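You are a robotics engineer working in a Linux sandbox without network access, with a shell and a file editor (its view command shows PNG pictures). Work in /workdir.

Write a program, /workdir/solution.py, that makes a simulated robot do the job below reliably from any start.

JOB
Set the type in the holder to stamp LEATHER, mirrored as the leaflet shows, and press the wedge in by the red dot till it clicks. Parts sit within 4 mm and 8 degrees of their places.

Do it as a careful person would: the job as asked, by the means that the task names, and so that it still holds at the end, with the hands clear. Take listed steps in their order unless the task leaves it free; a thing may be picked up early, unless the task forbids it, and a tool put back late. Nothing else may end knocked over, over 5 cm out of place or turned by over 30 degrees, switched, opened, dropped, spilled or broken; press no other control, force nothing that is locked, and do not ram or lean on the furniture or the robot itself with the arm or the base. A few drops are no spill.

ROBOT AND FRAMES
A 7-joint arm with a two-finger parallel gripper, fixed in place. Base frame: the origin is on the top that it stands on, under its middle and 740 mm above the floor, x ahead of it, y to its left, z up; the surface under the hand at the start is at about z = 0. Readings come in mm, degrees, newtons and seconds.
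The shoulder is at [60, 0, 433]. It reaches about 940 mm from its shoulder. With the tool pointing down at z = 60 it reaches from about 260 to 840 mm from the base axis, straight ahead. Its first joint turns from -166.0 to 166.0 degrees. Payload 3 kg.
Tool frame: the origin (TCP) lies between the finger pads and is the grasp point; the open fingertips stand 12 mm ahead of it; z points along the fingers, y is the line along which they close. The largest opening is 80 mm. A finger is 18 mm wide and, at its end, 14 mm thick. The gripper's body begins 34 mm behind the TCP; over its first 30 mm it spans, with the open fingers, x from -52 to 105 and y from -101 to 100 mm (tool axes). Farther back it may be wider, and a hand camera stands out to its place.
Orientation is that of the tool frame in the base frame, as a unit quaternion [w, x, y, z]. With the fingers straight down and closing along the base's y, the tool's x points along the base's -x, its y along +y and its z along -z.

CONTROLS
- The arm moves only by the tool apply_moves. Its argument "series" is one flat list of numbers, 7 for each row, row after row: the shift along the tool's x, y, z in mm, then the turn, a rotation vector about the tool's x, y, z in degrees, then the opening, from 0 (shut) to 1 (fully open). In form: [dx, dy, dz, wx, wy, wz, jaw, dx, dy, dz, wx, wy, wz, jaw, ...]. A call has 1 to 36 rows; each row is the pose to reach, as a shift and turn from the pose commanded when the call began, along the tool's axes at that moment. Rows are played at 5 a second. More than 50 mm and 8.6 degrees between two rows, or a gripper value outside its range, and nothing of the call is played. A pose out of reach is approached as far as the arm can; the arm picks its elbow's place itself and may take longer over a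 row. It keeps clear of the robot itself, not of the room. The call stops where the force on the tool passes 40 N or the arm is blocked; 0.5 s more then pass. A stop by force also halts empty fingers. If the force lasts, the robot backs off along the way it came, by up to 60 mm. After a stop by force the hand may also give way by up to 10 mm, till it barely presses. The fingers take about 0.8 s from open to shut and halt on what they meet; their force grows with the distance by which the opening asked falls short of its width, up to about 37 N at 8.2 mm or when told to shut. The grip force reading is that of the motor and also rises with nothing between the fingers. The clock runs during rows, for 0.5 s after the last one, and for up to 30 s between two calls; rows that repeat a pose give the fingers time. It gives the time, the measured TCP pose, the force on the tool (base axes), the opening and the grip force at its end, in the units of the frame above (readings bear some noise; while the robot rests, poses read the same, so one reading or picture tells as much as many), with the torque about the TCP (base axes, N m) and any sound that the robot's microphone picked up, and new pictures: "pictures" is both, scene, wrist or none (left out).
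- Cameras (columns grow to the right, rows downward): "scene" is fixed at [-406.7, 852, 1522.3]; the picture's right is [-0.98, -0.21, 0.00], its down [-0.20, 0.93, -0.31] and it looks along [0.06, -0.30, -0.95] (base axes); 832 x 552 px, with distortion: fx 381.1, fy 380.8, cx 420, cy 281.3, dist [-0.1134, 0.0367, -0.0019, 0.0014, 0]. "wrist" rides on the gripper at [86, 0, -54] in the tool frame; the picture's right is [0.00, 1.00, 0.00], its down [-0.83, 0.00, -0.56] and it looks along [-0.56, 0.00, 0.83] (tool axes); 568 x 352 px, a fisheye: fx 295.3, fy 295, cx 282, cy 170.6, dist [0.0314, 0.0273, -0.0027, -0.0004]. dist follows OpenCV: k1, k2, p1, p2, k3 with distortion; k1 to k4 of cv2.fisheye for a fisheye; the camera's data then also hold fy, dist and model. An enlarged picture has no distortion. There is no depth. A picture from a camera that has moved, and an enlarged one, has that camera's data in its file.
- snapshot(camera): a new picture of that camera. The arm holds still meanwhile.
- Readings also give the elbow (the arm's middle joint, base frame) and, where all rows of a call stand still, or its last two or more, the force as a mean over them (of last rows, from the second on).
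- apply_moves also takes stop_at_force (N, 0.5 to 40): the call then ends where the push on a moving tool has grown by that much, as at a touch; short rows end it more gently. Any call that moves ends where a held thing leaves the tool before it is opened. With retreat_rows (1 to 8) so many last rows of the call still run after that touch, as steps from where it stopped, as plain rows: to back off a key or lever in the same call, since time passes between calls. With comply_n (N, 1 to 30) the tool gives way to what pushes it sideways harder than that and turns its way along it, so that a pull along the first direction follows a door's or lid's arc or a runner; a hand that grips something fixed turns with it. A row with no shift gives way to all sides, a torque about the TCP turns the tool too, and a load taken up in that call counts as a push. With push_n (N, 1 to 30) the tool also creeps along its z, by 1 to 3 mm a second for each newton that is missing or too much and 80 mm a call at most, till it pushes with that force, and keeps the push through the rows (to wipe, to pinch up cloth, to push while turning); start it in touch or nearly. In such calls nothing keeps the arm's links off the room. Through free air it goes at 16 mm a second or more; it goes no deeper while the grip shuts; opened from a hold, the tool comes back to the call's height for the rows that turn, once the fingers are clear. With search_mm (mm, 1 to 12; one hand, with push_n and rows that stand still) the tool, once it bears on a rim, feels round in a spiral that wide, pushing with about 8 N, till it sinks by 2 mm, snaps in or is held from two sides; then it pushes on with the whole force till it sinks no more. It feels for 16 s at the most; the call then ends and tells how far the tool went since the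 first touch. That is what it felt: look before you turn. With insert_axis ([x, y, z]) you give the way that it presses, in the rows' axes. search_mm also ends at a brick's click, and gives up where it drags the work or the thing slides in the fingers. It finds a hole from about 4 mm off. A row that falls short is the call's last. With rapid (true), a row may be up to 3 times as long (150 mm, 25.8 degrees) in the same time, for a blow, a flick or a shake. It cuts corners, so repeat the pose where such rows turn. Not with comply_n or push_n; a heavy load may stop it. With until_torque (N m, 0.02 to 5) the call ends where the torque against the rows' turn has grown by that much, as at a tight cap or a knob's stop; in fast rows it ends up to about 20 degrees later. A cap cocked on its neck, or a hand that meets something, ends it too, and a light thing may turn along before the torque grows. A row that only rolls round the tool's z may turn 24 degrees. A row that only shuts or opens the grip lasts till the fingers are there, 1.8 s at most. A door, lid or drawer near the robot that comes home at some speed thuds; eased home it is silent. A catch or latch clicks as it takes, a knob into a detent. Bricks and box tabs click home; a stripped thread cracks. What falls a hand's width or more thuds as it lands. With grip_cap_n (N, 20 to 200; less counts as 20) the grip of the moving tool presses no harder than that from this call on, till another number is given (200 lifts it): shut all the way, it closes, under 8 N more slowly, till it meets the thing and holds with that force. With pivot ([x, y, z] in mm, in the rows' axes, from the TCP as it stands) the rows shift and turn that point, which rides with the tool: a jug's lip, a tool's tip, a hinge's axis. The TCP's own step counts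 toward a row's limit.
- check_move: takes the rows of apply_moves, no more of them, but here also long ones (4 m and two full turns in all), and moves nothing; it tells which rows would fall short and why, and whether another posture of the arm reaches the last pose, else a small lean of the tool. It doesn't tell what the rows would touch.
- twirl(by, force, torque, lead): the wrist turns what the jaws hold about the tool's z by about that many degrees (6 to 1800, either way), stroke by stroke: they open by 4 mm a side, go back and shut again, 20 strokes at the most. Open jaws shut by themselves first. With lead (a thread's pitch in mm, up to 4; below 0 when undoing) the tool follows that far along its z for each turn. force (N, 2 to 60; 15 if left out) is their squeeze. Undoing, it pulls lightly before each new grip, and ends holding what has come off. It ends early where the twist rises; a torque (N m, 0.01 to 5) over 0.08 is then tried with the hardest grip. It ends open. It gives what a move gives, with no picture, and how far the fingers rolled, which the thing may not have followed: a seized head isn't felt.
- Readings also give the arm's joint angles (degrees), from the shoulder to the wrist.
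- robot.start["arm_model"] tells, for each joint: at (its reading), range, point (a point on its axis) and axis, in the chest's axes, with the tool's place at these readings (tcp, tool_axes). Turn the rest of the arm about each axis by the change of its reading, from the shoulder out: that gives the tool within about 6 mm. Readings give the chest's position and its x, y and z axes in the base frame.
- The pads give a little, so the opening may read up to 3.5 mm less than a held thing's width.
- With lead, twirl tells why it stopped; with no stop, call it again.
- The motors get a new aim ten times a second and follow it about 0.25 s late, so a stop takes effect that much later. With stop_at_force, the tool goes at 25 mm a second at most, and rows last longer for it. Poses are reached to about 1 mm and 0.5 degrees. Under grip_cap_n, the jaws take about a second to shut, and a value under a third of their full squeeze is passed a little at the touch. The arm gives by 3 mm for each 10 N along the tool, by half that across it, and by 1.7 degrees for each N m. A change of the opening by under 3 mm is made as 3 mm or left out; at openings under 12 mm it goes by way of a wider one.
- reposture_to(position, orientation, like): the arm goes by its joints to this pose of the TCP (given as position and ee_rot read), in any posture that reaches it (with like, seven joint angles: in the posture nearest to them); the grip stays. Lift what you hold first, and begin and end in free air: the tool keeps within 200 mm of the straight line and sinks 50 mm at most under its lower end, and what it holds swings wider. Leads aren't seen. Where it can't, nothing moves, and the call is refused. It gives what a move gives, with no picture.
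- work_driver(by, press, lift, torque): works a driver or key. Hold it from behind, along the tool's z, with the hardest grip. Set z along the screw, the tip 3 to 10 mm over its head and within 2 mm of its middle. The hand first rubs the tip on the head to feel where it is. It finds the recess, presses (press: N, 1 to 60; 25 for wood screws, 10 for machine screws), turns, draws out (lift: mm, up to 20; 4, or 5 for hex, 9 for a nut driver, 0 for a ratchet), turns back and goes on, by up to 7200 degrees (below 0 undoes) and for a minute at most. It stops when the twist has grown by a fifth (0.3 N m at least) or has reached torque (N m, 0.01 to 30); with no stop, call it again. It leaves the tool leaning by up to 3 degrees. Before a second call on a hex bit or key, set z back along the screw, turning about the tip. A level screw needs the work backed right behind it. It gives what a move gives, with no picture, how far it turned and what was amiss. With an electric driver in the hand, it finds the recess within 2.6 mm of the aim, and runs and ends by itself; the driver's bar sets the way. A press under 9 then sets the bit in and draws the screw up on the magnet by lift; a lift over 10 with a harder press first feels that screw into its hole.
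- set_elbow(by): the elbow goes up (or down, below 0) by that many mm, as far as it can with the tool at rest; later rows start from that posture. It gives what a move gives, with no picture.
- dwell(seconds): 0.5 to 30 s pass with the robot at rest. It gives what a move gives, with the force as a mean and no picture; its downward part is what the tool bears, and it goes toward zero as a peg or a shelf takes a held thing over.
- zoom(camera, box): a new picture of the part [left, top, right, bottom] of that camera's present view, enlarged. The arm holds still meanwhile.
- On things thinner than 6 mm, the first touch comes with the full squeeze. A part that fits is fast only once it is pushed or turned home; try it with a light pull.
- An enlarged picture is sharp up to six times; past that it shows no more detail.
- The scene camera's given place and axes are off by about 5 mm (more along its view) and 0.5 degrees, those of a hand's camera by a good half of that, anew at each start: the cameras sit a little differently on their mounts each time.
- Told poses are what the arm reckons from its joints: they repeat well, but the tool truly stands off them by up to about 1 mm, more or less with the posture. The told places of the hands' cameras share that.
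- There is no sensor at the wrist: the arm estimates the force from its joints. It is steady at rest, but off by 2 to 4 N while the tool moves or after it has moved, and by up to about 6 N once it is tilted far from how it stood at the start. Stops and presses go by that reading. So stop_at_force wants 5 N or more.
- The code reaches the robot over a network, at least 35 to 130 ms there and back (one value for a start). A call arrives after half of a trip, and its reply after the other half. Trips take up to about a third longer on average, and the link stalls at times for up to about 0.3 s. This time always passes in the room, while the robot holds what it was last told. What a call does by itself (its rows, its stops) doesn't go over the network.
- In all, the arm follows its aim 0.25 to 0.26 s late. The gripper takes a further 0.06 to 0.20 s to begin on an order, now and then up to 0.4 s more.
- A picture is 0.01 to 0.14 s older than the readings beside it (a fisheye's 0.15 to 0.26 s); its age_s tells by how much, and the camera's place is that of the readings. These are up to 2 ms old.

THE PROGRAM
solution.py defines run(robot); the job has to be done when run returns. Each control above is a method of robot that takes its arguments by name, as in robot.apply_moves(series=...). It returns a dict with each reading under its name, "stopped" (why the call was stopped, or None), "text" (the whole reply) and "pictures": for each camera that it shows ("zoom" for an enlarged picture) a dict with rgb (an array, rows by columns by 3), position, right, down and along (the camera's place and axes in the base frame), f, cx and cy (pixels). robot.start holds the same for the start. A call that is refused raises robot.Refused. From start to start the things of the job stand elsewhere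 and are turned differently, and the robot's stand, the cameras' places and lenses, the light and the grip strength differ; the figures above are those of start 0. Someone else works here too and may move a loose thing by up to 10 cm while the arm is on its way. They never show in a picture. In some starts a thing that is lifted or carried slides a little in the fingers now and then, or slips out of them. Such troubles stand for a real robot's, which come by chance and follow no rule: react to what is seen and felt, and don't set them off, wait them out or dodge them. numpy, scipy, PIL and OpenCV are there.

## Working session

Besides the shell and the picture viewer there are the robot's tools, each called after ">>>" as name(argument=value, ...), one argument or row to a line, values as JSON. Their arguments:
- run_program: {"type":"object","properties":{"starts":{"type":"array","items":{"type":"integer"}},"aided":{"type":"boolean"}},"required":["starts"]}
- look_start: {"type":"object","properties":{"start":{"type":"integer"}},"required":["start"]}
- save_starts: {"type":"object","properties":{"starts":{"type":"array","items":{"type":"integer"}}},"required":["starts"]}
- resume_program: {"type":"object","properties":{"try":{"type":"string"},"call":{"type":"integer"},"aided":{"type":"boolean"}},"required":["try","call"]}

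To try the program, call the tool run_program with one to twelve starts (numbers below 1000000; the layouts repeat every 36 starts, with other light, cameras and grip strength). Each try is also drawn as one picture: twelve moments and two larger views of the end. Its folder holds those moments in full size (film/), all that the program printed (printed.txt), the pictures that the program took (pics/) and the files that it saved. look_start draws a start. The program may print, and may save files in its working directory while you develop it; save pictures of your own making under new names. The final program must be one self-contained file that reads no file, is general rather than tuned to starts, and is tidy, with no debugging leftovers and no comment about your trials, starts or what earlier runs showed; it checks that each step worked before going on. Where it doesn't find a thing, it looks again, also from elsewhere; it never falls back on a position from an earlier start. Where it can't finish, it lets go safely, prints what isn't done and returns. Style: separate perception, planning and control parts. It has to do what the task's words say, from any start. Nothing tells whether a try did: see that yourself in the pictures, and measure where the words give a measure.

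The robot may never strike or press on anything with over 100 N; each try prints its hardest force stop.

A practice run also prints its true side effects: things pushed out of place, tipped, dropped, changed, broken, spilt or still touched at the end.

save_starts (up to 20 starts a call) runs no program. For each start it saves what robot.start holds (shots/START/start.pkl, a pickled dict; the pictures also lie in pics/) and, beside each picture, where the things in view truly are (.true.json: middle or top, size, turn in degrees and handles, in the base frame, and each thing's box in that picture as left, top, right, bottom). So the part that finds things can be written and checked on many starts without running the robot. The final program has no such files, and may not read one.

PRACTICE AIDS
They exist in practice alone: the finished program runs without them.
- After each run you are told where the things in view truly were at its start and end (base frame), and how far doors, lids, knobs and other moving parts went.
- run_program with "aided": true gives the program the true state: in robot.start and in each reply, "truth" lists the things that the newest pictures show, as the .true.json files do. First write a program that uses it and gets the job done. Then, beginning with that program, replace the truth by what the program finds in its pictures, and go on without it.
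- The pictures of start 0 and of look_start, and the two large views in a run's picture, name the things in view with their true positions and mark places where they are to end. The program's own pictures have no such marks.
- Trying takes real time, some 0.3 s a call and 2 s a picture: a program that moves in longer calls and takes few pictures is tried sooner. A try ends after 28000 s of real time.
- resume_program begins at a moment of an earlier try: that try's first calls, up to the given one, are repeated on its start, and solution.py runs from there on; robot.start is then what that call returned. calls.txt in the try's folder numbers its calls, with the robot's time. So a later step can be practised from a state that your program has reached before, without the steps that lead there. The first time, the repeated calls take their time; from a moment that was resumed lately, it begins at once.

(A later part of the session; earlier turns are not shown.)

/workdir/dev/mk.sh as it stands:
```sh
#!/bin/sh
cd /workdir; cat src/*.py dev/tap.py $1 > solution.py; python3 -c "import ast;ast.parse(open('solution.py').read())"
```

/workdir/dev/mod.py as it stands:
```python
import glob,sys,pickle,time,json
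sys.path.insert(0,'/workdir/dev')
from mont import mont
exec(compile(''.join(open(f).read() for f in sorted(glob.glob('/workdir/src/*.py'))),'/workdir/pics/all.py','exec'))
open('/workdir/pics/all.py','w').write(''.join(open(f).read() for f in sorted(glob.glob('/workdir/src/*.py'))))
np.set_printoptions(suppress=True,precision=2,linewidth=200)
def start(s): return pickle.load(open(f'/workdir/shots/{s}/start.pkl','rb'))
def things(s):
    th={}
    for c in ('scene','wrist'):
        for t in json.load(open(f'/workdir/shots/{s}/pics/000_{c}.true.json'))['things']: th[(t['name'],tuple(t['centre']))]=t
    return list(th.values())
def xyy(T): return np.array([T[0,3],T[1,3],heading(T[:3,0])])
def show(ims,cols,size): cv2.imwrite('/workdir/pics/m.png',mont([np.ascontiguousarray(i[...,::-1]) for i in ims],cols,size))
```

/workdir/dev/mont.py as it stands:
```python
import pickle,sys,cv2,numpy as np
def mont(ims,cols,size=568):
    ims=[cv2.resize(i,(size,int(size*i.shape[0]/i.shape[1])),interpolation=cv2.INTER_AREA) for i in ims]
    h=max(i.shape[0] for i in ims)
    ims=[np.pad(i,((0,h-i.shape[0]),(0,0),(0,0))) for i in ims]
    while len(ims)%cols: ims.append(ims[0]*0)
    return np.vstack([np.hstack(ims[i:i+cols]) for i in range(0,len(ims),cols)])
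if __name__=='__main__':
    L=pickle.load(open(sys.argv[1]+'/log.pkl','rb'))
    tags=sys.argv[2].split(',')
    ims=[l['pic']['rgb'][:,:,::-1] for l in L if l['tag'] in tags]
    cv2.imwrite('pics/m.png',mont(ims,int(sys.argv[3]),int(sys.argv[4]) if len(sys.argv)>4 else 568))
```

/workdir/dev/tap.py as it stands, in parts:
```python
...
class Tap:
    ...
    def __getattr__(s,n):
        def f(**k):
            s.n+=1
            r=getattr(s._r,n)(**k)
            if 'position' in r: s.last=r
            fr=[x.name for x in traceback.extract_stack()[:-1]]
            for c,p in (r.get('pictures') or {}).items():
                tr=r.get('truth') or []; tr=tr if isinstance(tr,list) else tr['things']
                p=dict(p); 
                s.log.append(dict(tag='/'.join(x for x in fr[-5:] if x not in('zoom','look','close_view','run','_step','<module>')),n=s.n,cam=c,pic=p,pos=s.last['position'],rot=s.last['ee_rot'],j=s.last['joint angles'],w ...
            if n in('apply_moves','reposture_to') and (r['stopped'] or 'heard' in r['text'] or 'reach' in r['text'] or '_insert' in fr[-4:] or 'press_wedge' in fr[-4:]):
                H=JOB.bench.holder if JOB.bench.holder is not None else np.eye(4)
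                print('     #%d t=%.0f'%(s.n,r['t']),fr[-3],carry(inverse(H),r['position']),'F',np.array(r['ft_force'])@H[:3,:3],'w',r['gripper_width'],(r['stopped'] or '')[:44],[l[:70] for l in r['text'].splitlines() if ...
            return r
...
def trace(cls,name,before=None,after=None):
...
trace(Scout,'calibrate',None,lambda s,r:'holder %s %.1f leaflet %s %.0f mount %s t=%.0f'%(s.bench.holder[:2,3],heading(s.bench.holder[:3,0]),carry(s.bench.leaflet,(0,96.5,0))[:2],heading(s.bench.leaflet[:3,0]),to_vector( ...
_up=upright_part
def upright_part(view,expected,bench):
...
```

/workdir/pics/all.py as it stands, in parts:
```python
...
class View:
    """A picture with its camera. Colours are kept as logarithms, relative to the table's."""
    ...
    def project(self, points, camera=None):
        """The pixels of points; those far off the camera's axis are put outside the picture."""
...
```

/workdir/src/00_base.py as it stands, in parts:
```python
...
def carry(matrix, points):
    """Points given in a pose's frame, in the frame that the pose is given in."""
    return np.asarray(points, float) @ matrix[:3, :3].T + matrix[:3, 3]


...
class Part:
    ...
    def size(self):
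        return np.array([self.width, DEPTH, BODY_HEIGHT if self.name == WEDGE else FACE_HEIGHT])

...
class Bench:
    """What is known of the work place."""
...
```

>>> run_program(
  starts=[2],
)

```text
start 2: the program crashed; ended at 46 s after 29 calls; force stops 0; side effects: none; picture: runs/019_start2/film.png
truly, at the start (base frame, mm): letter l type middle [138.0, -195.0, 12.0], turned 138.0 degrees; letter e type middle [307.0, -127.0, 12.0], turned -8.0 degrees; letter a type middle [617.0, -225.0, 12.0], turned -92.0 degrees; letter t type middle [339.0, -301.0, 12.0], turned 50.0 degrees; letter h type middle [641.0, -118.0, 12.0], turned 122.0 degrees; letter e type middle [577.0, -196.0, 12.0], turned 29.0 degrees; letter r type middle [166.0, -274.0, 12.0], turned 143.0 degrees; locking wedge middle [667.0, -19.0, 8.0], turned -145.0 degrees; letter f type middle [175.0, -225.0, 12.0], turned -3.0 degrees; letter p type middle [605.0, -155.0, 12.0], turned 5.0 degrees; stamp leaflet middle [391.0, 71.0, 133.0], turned 3.0 degrees; letter k type middle [675.0, -225.0, 12.0], turned -6.0 degrees
truly, at the end (base frame, mm): letter l type middle [138.0, -195.0, 12.0], turned 138.0 degrees; letter e type middle [307.0, -127.0, 12.0], turned -8.0 degrees; letter a type middle [617.0, -225.0, 12.0], turned -92.0 degrees; letter t type middle [339.0, -301.0, 12.0], turned 50.0 degrees; letter h type middle [641.0, -118.0, 12.0], turned 122.0 degrees; letter e type middle [577.0, -196.0, 12.0], turned 29.0 degrees; letter r type middle [166.0, -274.0, 12.0], turned 143.0 degrees; locking wedge middle [667.0, -19.0, 8.0], turned -145.0 degrees; stamp leaflet middle [391.0, 71.0, 133.0], turned 3.0 degrees; letter f type middle [175.0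, -225.0, 12.0], turned -3.0 degrees; letter p type middle [605.0, -155.0, 12.0], turned 5.0 degrees; letter k type middle [675.0, -225.0, 12.0], turned -6.0 degrees
    calibrate -> holder [ 424.1 -204.4] 0.2 leaflet [388.5  75.1] 3 mount [-1.  -1.2  0.7  0.1  0.1 -0. ] t=37
#21 t=37 look_over [ 134.2 -235.1    0. ]
#23 t=40 look_over [ 424.2 -234.4    0. ]
calls 29 pics 10 t 46.2 cpu 5
Traceback (most recent call last):
  File "solution.py", line 1893, in run
    try: _run(TAP)
         ~~~~^^^^^
  File "solution.py", line 1825, in run
    job.run()
    ~~~~~~~^^
  File "solution.py", line 1707, in run
    self.scout.survey()
    ~~~~~~~~~~~~~~~~~^^
  File "solution.py", line 1485, in survey
    self.look_over(station)
    ~~~~~~~~~~~~~~^^^^^^^^^
  File "solution.py", line 1859, in w
    r=old(self,*a,**k)
  File "solution.py", line 1476, in look_over
    self.scan()
    ~~~~~~~~~^^
  File "solution.py", line 1859, in w
    r=old(self,*a,**k)
  File "solution.py", line 1468, in scan
    part = bench.swap(None, close and identify([close], rough, bench) or rough)
                                      ~~~~~~~~^^^^^^^^^^^^^^^^^^^^^^^
  File "solution.py", line 741, in identify
    part = None if red else standing_type(views, grounds)
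                            ~~~~~~~~~~~~~^^^^^^^^^^^^^^^^
  File "solution.py", line 713, in standing_type
    readings += [(agreeing + score, part)] * (agreeing >= min(2, len(views)))
                ~~~~~~~~~~~~~~~~~~~~~~~~~~~^~~~~~~~~~~~~~~~~~~~~~~~~~~~~~~~~~
TypeError: can't multiply sequence by non-int of type 'numpy.bool'
```

```bash
cd /workdir && python3 - <<'E'
p='/workdir/src/11_parts.py'; s=open(p).read()
s=s.replace('''            readings += [(agreeing + score, part)] * (agreeing >= min(2, len(views)))
''','''            if agreeing >= min(2, len(views)):
                readings.append((agreeing + score, part))
''')
open(p,'w').write(s)
p='/workdir/dev/tap.py'; s=open(p).read()
s=s.replace('''            r=getattr(s._r,n)(**k)
''','''            try: r=getattr(s._r,n)(**k)
            except s.Refused as e:
                print('     #%d REFUSED'%s.n,n,str(e)[:200],np.array(s.last['joint angles']),np.array(k.get('like',0)),np.array(k.get('position',0))); raise
''')
s=s.replace("_up=upright_part","trace(Scout,'face',None,lambda s,r,*a:'' if r else 'NO VIEW')\n_up=upright_part")
open(p,'w').write(s)
E
dev/mk.sh
```

```text
(no output)
```

>>> run_program(
  starts=[2],
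)

```text
start 2: the program ran to its end; ended at 1755 s after 1042 calls; force stops 0; side effects: none; picture: runs/020_start2/film.png
truly, at the start (base frame, mm): letter l type middle [138.0, -195.0, 12.0], turned 138.0 degrees; letter e type middle [307.0, -127.0, 12.0], turned -8.0 degrees; letter a type middle [617.0, -225.0, 12.0], turned -92.0 degrees; letter t type middle [339.0, -301.0, 12.0], turned 50.0 degrees; letter h type middle [641.0, -118.0, 12.0], turned 122.0 degrees; letter e type middle [577.0, -196.0, 12.0], turned 29.0 degrees; letter r type middle [166.0, -274.0, 12.0], turned 143.0 degrees; locking wedge middle [667.0, -19.0, 8.0], turned -145.0 degrees; letter f type middle [175.0, -225.0, 12.0], turned -3.0 degrees; letter p type middle [605.0, -155.0, 12.0], turned 5.0 degrees; stamp leaflet middle [391.0, 71.0, 133.0], turned 3.0 degrees; letter k type middle [675.0, -225.0, 12.0], turned -6.0 degrees
truly, at the end (base frame, mm): letter e type middle [405.0, -205.0, 36.0], turned 0.0 degrees; letter a type middle [450.0, -205.0, 36.0], turned 0.0 degrees; letter t type middle [435.0, -205.0, 36.0], turned 0.0 degrees; letter h type middle [420.0, -205.0, 36.0], turned 180.0 degrees; letter e type middle [465.0, -205.0, 36.0], turned 0.0 degrees; letter r type middle [156.0, -300.0, 12.0], turned 121.0 degrees; locking wedge middle [667.0, -19.0, 8.0], turned -145.0 degrees; letter f type middle [175.0, -225.0, 12.0], turned -3.0 degrees; stamp leaflet middle [391.0, 71.0, 133.0], turned 3.0 degrees
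298.5   11.5]?
    scan -> +unrea[ 155.7 -296.5   10. ]? -unrea
    examine -> +unrea[ 154.8 -298.6   11.5] up[ 0  0 -1] yaw32 -unrea
#952 t=1590 carry unrea[ 154.8 -298.6   11.5] up[ 0  0 -1] yaw32 table tilt -35->55 cost 6.9 to [ 250.9 -294.2   20. ]
Trying again: the unread type does not lie as it did.
#958 t=1600 examine unrea[ 154.8 -298.6   11.5]?
    scan -> +unrea[ 155.7 -296.6   10. ]? -unrea
    examine -> +unrea[ 154.8 -298.7   11.5] up[ 0  0 -1] yaw32 -unrea
#966 t=1616 carry unrea[ 154.8 -298.7   11.5] up[ 0  0 -1] yaw32 table tilt -35->55 cost 6.9 to [ 250.9 -294.2   20. ]
Trying again: the unread type does not lie as it did.
#972 t=1626 examine unrea[ 154.8 -298.7   11.5]?
    scan -> +unrea[ 155.8 -296.4   10. ]? -unrea
    examine -> +unrea[ 154.7 -298.8   11.5] up[ 0  0 -1] yaw32 -unrea
#980 t=1642 carry unrea[ 154.7 -298.8   11.5] up[ 0  0 -1] yaw32 table tilt -35->55 cost 6.9 to [ 250.9 -294.2   20. ]
Trying again: the unread type does not lie as it did.
#986 t=1652 examine unrea[ 154.7 -298.8   11.5]?
    scan -> +unrea[ 155.6 -296.3   10. ]? -unrea
    examine -> +unrea[ 154.7 -298.5   11.5] up[ 0  0 -1] yaw32 -unrea
#994 t=1668 carry unrea[ 154.7 -298.5   11.5] up[ 0  0 -1] yaw32 table tilt -35->55 cost 6.9 to [ 250.9 -294.2   20. ]
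Trying again: the unread type does not lie as it did.
#1000 t=1678 examine unrea[ 154.7 -298.5   11.5]?
    scan -> +unrea[ 155.8 -296.3   10. ]? -unrea
    examine -> +unrea[ 154.9 -298.4   11.5] up[ 0  0 -1] yaw32 -unrea
#1008 t=1694 carry unrea[ 154.9 -298.4   11.5] up[ 0  0 -1] yaw32 table tilt -35->55 cost 6.9 to [ 250.9 -294.2   20. ]
Trying again: the unread type does not lie as it did.
#1014 t=1704 examine unrea[ 154.9 -298.4   11.5]?
    scan -> +unrea[ 155.7 -296.6   10. ]? -unrea
    examine -> +unrea[ 154.8 -298.7   11.5] up[ 0  0 -1] yaw32 -unrea
#1022 t=1720 carry unrea[ 154.8 -298.7   11.5] up[ 0  0 -1] yaw32 table tilt -35->55 cost 6.9 to [ 250.9 -294.2   20. ]
Trying again: the unread type does not lie as it did.
#1028 t=1729 examine unrea[ 154.8 -298.7   11.5]?
    scan -> +unrea[ 155.9 -296.4   10. ]? -unrea
    examine -> +unrea[ 154.7 -298.8   11.5] up[ 0  0 -1] yaw32 -unrea
#1036 t=1745 carry unrea[ 154.7 -298.8   11.5] up[ 0  0 -1] yaw32 table tilt -35->55 cost 6.9 to [ 250.9 -294.2   20. ]
Trying again: the unread type does not lie as it did.
Not finished: there were too many setbacks. Left to do: set the R, set the wedge, press the wedge home.
calls 1042 pics 429 t 1755.0 cpu 227
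```

```bash
cd /workdir && head -150 runs/020_start2/printed.txt | cut -c1-230
```

```text
    calibrate -> holder [ 424.  -204.5] -0.1 leaflet [388.8  74.3] 3 mount [-0.1 -1.4  0.7  0.1 -0.2  0.2] t=41
#24 t=41 look_over [ 134. -234.    0.]
    scan -> +unrea[-180.5 -299.5   10. ]? +unrea[-179.5 -323.5   10. ]? +T[ 339.5 -301.1   11.5] up[0 0 1] yaw50 +unrea[-180.4 -222.3   10. ]? +unrea[-178.8 -248.9   10. ]? +unrea[-182.9 -273.7   10. ]? +E[ 307.7 -126.4   11.5] up
#40 t=49 look_over [ 424.  -234.5    0. ]
    scan -> +A[ 616.8 -224.3   11.5] up[0 0 1] yaw-92 +wedge[664.4 -19.6  10. ]? +H[ 640.4 -118.    11.5] up[0 0 1] yaw-58
#46 t=58 look_over [ 714.  -235.1    0. ]
    scan -> +K[ 674.  -224.5   11.5] up[0 0 1] yaw-6 +P[ 604.1 -154.    11.5] up[0 0 1] yaw5 +E[ 575.9 -195.    11.5] up[0 0 1] yaw29
#52 t=62 carry L[ 137.9 -194.5   11.5] up[0 0 1] yaw138 LINE tilt -0->-0 cost 4.3 to [ 474.  -204.6   46.5]
    check -> L[ 136.8 -194.2   11.5] up[0 0 1] yaw138 moved [-1.1  0.3  0. ]
    holder_from_here -> [0.  0.5]
    seen L [-0.5  0.5  0. ]
     #67 t=85 _insert [45.5  0.3 82.5] F [-0.4  0.3 -0.4] w 17.2  []
     #68 t=86 _insert [45.5  0.1 59.7] F [ 0.  -0.5 -0.4] w 17.2  []
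     #69 t=89 _insert [45.4  0.  46.5] F [-0.2 -1.5  1.8] w 17.2 stopped in row 11: the force on the tool cha []
     #70 t=90 _insert [45.2  0.2 47.2] F [ 0.  -1.6 -0.2] w 17.2  []
     #71 t=92 _insert [52.2 -0.3 46.9] F [-2.9  0.1 -0.2] w 17.2  []
     #72 t=93 _let_go [53.1 -0.1 48.1] F [-0.4 -0.5  0.2] w 27.3  []
     #73 t=95 _let_go [53.   0.2 85.2] F [ 0.5 -0.4 -1. ] w 27.3  []
    seen L [0.3 0.3 0. ]
#75 t=96 carry E[ 575.9 -195.    11.5] up[0 0 1] yaw29 LINE tilt -0->-0 cost 1.2 to [ 461.5 -204.6   46.5]
    check -> E[ 576.9 -194.6   11.5] up[0 0 1] yaw28 moved [1.  0.3 0. ]
    holder_from_here -> [0.1 0.6]
    seen E [0.  0.7 0. ]
     #89 t=110 _insert [33.  -0.3 82.6] F [ 0.5  0.3 -0.7] w 17.2  []
     #90 t=112 _insert [32.9 -0.4 59.4] F [-0.6 -0.3  0.1] w 17.2  []
     #91 t=115 _insert [33.2 -0.3 46.6] F [-0.3 -0.6  0.5] w 17.2 stopped in row 11: the force on the tool cha []
     #92 t=116 _insert [33.2 -0.5 47.7] F [0.3 0.3 0. ] w 17.2  []
     #93 t=118 _insert [39.1 -0.1 47.5] F [-2.5 -0.4 -0.6] w 17.2  []
     #94 t=119 _let_go [40.1 -0.4 47.9] F [ 0.  -0.8 -0.7] w 27.3  []
     #95 t=120 _let_go [39.5  0.  85.4] F [-0.2  0.9 -0.6] w 27.3  []
    seen E [0.2 0.2 0. ]
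#97 t=121 carry A[ 616.8 -224.3   11.5] up[0 0 1] yaw-92 LINE tilt -0->-0 cost 2.0 to [ 448.  -204.6   46.5]
    check -> A[ 616.6 -224.6   11.5] up[0 0 1] yaw-92 moved [-0.2 -0.3  0. ]
    holder_from_here -> [0. 0.]
    seen A [1.3 1.  1. ]
     #112 t=140 _insert [17.2 -0.9 82.6] F [-0.5  0.2 -0.4] w 17.6  []
     #113 t=142 _insert [17.7 -0.9 59.6] F [ 0.2 -0.6 -0.2] w 17.6  []
     #114 t=144 _insert [18.3 -0.4 52.8] F [0.5 0.5 0.8] w 17.6 stopped in row 7: the force on the tool chan []
     #115 t=145 _insert [17.2 -0.5 59.2] F [-0.1 -1.4 -0.4] w 17.6  []
     #116 t=145 _insert [17.5 -0.7 59.4] F [-0.1 -1.3 -0.7] w 17.6  []
     #117 t=148 _insert [18.2 -0.4 46.3] F [ 0.3 -0.5 -0.2] w 17.6 stopped in row 11: the force on the tool cha []
     #118 t=149 _insert [18.  -0.4 47.3] F [ 0.3  0.1 -1. ] w 17.6  []
     #119 t=151 _insert [24.8 -0.2 47.1] F [-2.2 -1.1  1. ] w 17.6  []
     #120 t=153 _let_go [25.2 -0.2 47.2] F [-0.4 -0.6  1.1] w 27.3  []
     #121 t=154 _let_go [25.3 -0.4 85.2] F [ 0.  -0.4  0.1] w 27.3  []
    seen A [ 0.5  0.5 -1. ]
#123 t=155 carry T[ 339.5 -301.1   11.5] up[0 0 1] yaw50 LINE tilt -0->-0 cost 1.7 to [ 431.5 -204.5   46.5]
    check -> T[ 339.1 -300.    11.5] up[0 0 1] yaw50 moved [-0.4  1.1  0. ]
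    holder_from_here -> [0. 0.]
    seen T [0.2 1.  0. ]
     #136 t=171 _insert [ 2.4 -1.2 82.9] F [ 1.   0.2 -0.1] w 17.2  []
     #137 t=172 _insert [ 2.2 -1.1 59.1] F [ 0.2 -1.  -1.6] w 17.2  []
     #138 t=174 _insert [ 3.1 -0.6 53. ] F [ 0.  -1.1 -0.1] w 17.2 stopped in row 8: the force on the tool chan []
     #139 t=175 _insert [ 2.  -1.4 59.4] F [ 0.1  0.8 -1.1] w 17.2  []
     #140 t=176 _insert [ 1.8 -0.3 59.4] F [ 0.4  0.3 -0.9] w 17.2  []
     #141 t=179 _insert [ 2.2 -0.5 46.4] F [-0.4 -0.3  0.8] w 17.2 stopped in row 11: the force on the tool cha []
     #142 t=180 _insert [ 1.9 -0.3 47.1] F [ 0.2 -0.8 -0.4] w 17.2  []
     #143 t=182 _insert [ 8.8  0.2 47.2] F [-2.6 -0.8 -0.9] w 17.2  []
     #144 t=183 _let_go [10.1 -0.4 47.1] F [-0.3 -0.   0.1] w 27.3  []
     #145 t=185 _let_go [10.  -0.5 85.3] F [ 0.3 -0.8 -1.1] w 27.3  []
    seen T [0.3 0.2 2. ]
#147 t=186 carry H[ 640.4 -118.    11.5] up[0 0 1] yaw-58 LINE tilt -0->-0 cost 1.8 to [ 417.  -204.5   46.5]
    check -> H[ 640.8 -117.8   11.5] up[0 0 1] yaw-58 moved [0.3 0.1 0. ]
    holder_from_here -> [0.1 0.4]
    seen H [0.7 0.8 0. ]
     #163 t=204 _insert [-12.6  -0.8  82.6] F [-0.5  0.9 -1.3] w 17.6  []
     #164 t=205 _insert [-12.3  -0.7  59. ] F [-0.2  0.7  0.7] w 17.6  []
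     #165 t=208 _insert [-12.4  -0.2  46.6] F [-1.  -0.6  0.8] w 17.6 stopped in row 11: the force on the tool cha []
     #166 t=209 _insert [-12.5  -0.3  47.5] F [-0.6 -1.2  0.5] w 17.6  []
     #167 t=211 _insert [-6.2  0.1 47.4] F [-3.3 -0.2 -0.1] w 17.6  []
     #168 t=212 _let_go [-5.2 -0.6 47.3] F [-0.5 -0.7  0.7] w 27.3  []
     #169 t=213 _let_go [-4.9 -0.4 86.1] F [ 0.3 -0.4 -0.5] w 27.3  []
    seen H [0.5 0.3 0. ]
#171 t=214 carry E[ 307.7 -126.4   11.5] up[0 0 1] yaw-8 LINE tilt -0->-0 cost 2.5 to [ 401.5 -204.5   46.5]
    check -> E[ 307.3 -126.5   11.5] up[0 0 1] yaw-8 moved [-0.5 -0.1  0. ]
    holder_from_here -> [0.3 0.3]
    seen E [2.  0.7 0. ]
     #185 t=228 _insert [-29.   -0.4  82.8] F [-0.2 -1.1 -0.7] w 17.2  []
     #186 t=230 _insert [-29.1  -0.1  59.6] F [-0.6 -0.7 -0.4] w 17.2  []
     #187 t=232 _insert [-29.5   0.3  46.1] F [-0.9 -0.4 -0.3] w 17.2 stopped in row 11: the force on the tool cha []
     #188 t=233 _insert [-29.1  -0.6  46.7] F [-0.8  1.3 -0.2] w 17.2  []
     #189 t=235 _insert [-21.9  -0.1  46.6] F [-1.5  0.1 -0.5] w 17.2  []
     #190 t=237 _let_go [-21.8  -0.1  46.6] F [-0.6 -0.  -0.2] w 27.3  []
     #191 t=238 _let_go [-22.1  -0.   84.9] F [ 0.2 -0.4 -0.7] w 27.3  []
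    seen E [0.2 0.3 0. ]
#193 t=239 examine unrea[-180.4 -222.3   10. ]?
    scan -> +unrea[-186.  -231.8   10. ]? +unrea[-190.  -381.6   10. ]? +unrea[-185.5 -262.    10. ]? +unrea[-185.7 -297.6   10. ]? +unrea[-185.9 -203.7   10. ]? +unrea[-186.9 -334.9   10. ]? +unrea[-189.1 -102.8   10. ]? +unrea[-
    examine -> +unrea[-186.  -231.8   10. ]? -unrea
#225 t=286 examine unrea[-186.  -231.8   10. ]?
    scan -> -unrea -unrea -unrea -unrea -unrea
#228 t=295 examine unrea[-190.  -381.6   10. ]?
    face -> NO VIEW
    scan -> -unrea
#233 t=305 examine unrea[-185.7 -297.6   10. ]?
    face -> NO VIEW
    face -> NO VIEW
    scan -> +unrea[-185.4 -246.4   10. ]? +unrea[-185.8 -360.2   10. ]? +unrea[-189.8 -421.8   10. ]? +unrea[-185.6 -303.8   10. ]? +unrea[-185.3 -277.3   10. ]? +unrea[-185.6 -213.6   10. ]? +unrea[-185.5 -331.5   10. ]? +unrea[-
    examine -> +unrea[-185.6 -303.8   10. ]? -unrea
#258 t=340 examine unrea[-185.6 -303.8   10. ]?
    scan -> -unrea -unrea -unrea -unrea -unrea -unrea -unrea -unrea
#262 t=350 examine unrea[-189.1 -102.8   10. ]?
    scan -> -unrea
#266 t=355 examine unrea[ 165.8 -272.1   10. ]?
    scan -> +R[ 165.7 -273.    11.5] up[0 0 1] yaw144 -unrea
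    examine -> +R[ 165.  -273.1   11.5] up[0 0 1] yaw144 -R
#274 t=364 carry R[ 165.  -273.1   11.5] up[0 0 1] yaw144 LINE tilt -0->-0 cost 3.9 to [ 388.  -204.5   46.5]
    check -> R[ 165.1 -273.3   11.5] up[0 0 1] yaw143 moved [ 0.1 -0.2  0. ]
     #284 t=377 travel [-216.1  -75.8   84.8] F [ 1.2 -0.9 -0.4] w 0.0 the held thing left the tool; the commanded  []
Trying again: the part slipped out of the fingers.
#284 t=377 look_over [ 207.8 -279.9   84.8]
    scan -> +unrea[-184.8 -261.8   10. ]? +unrea[-185.8 -351.9   10. ]? +unrea[-187.1 -383.1   10. ]? +unrea[-187.1 -320.7   10. ]? +unrea[-189.1 -428.9   10. ]? +unrea[ 153.8 -301.4   10. ]? +unrea[-190. -291.   10.]?
#294 t=383 examine unrea[-185.8 -351.9   10. ]?
    face -> NO VIEW
    face -> NO VIEW
    scan -> +unrea[-190.8 -381.9   10. ]? +unrea[-189.4 -319.1   10. ]? +unrea[-189.7 -261.1   10. ]? +unrea[-192.2 -425.3   10. ]? +unrea[-189.9 -288.6   10. ]? +unrea[-188.9 -349.5   10. ]? -unrea -unrea -unrea -unrea -unrea -un
    face -> NO VIEW
    face -> NO VIEW
    examine -> +unrea[-188.9 -349.5   10. ]? -unrea
#309 t=400 examine unrea[-188.9 -349.5   10. ]?
    scan -> -unrea -unrea -unrea -unrea -unrea -unrea
#312 t=403 examine unrea[ 153.8 -301.4   10. ]?
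    scan -> +unrea[ 155.9 -296.5   10. ]? -unrea
    examine -> +unrea[ 154.7 -298.6   11.5] up[ 0  0 -1] yaw32 -unrea
#321 t=418 carry unrea[ 154.7 -298.6   11.5] up[ 0  0 -1] yaw32 table tilt -35->55 cost 6.9 to [ 250.9 -294.2   20. ]
Trying again: the unread type does not lie as it did.
#328 t=430 examine unrea[ 154.7 -298.6   11.5]?
    scan -> +unrea[ 155.8 -296.4   10. ]? -unrea
    examine -> +unrea[ 154.9 -298.8   11.5] up[ 0  0 -1] yaw33 -unrea
#336 t=447 carry unrea[ 154.9 -298.8   11.5] up[ 0  0 -1] yaw33 table tilt -35->55 cost 6.9 to [ 250.9 -294.2   20. ]
Trying again: the unread type does not lie as it did.
#342 t=458 examine unrea[ 154.9 -298.8   11.5]?
    scan -> +unrea[ 155.6 -296.7   10. ]? -unrea
    examine -> +unrea[ 154.7 -298.5   11.5] up[ 0  0 -1] yaw32 -unrea
#350 t=474 carry unrea[ 154.7 -298.5   11.5] up[ 0  0 -1] yaw32 table tilt -35->55 cost 6.9 to [ 250.9 -294.2   20. ]
Trying again: the unread type does not lie as it did.
#356 t=484 examine unrea[ 154.7 -298.5   11.5]?
    scan -> +unrea[ 155.7 -296.3   10. ]? -unrea
    examine -> +unrea[ 154.8 -298.7   11.5] up[ 0  0 -1] yaw32 -unrea
#364 t=500 carry unrea[ 154.8 -298.7   11.5] up[ 0  0 -1] yaw32 table tilt -35->55 cost 6.9 to [ 250.9 -294.2   20. ]
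Trying again: the unread type does not lie as it did.
#370 t=511 examine unrea[ 154.8 -298.7   11.5]?
    scan -> +unrea[ 156.  -296.6   10. ]? -unrea
    examine -> +unrea[ 154.9 -298.5   11.5] up[ 0  0 -1] yaw33 -unrea
#378 t=527 carry unrea[ 154.9 -298.5   11.5] up[ 0  0 -1] yaw33 table tilt -35->55 cost 6.9 to [ 250.9 -294.2   20. ]
Trying again: the unread type does not lie as it did.
#384 t=538 examine unrea[ 154.9 -298.5   11.5]?
    scan -> +unrea[ 155.9 -296.2   10. ]? -unrea
    examine -> +unrea[ 155.  -298.3   11.5] up[ 0  0 -1] yaw32 -unrea
#392 t=554 carry unrea[ 155.  -298.3   11.5] up[ 0  0 -1] yaw32 table tilt -35->55 cost 6.9 to [ 250.9 -294.2   20. ]
Trying again: the unread type does not lie as it did.
```

```bash
cd /workdir && cat >> dev/mod.py <<'E'

def load(run):
    d=pickle.load(open(glob.glob(f'/workdir/runs/{run}*/log.pkl')[0],'rb'))
    for e in d['log']:
        if e['pic']['rgb'].ndim<3: e['pic']['rgb']=cv2.imdecode(e['pic']['rgb'],1)
    d['by']={e.get('n'):e for e in d['log']}
    d['view']=lambda n:View(d['by'][n]['pic'],d['mount'],d['white'])
    d['bench']=Bench(d['holder'],d['leaflet'])
    return d
def overlay(v,parts):
    im=v.rgb.copy()
    for p,col in zip(parts,[(0,255,0),(0,255,255),(255,0,255)]*9):
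        if p is None: continue
        P=p.outline; H=ConvexHull(P); px=v.project(carry(p.pose,P))
        for k,nb in enumerate(H.neighbors):
            for j,m in enumerate(nb):
                if H.equations[k,:3]@H.equations[m,:3]<.99:
                    a,b=np.delete(H.simplices[k],j); cv2.line(im,tuple(map(int,px[a])),tuple(map(int,px[b])),col,1,cv2.LINE_AA)
        cv2.circle(im,tuple(map(int,v.project(carry(p.pose,(0,0,p.size[2]))))),5,col,2)
    return im
E
cat > dev/v.py <<'E'
from mod import *
# usage: v.py run cols size n|a-b ...
d=load(sys.argv[1]); ims=[]
for a in sys.argv[4:]:
    lo,hi=(a.split('-')*2)[:2]
    for e in d['log']:
        if int(lo)<=e['n']<=int(hi):
            im=e['pic']['rgb'].copy(); cv2.putText(im,'%d %s'%(e['n'],e['tag'][-28:]),(5,28),0,0.9,(255,255,0),2); ims.append(im)
print(len(ims)); show(ims,int(sys.argv[2]),int(sys.argv[3]))
E
python3 dev/v.py 020 5 300 27 313-328
```

```text
6
```

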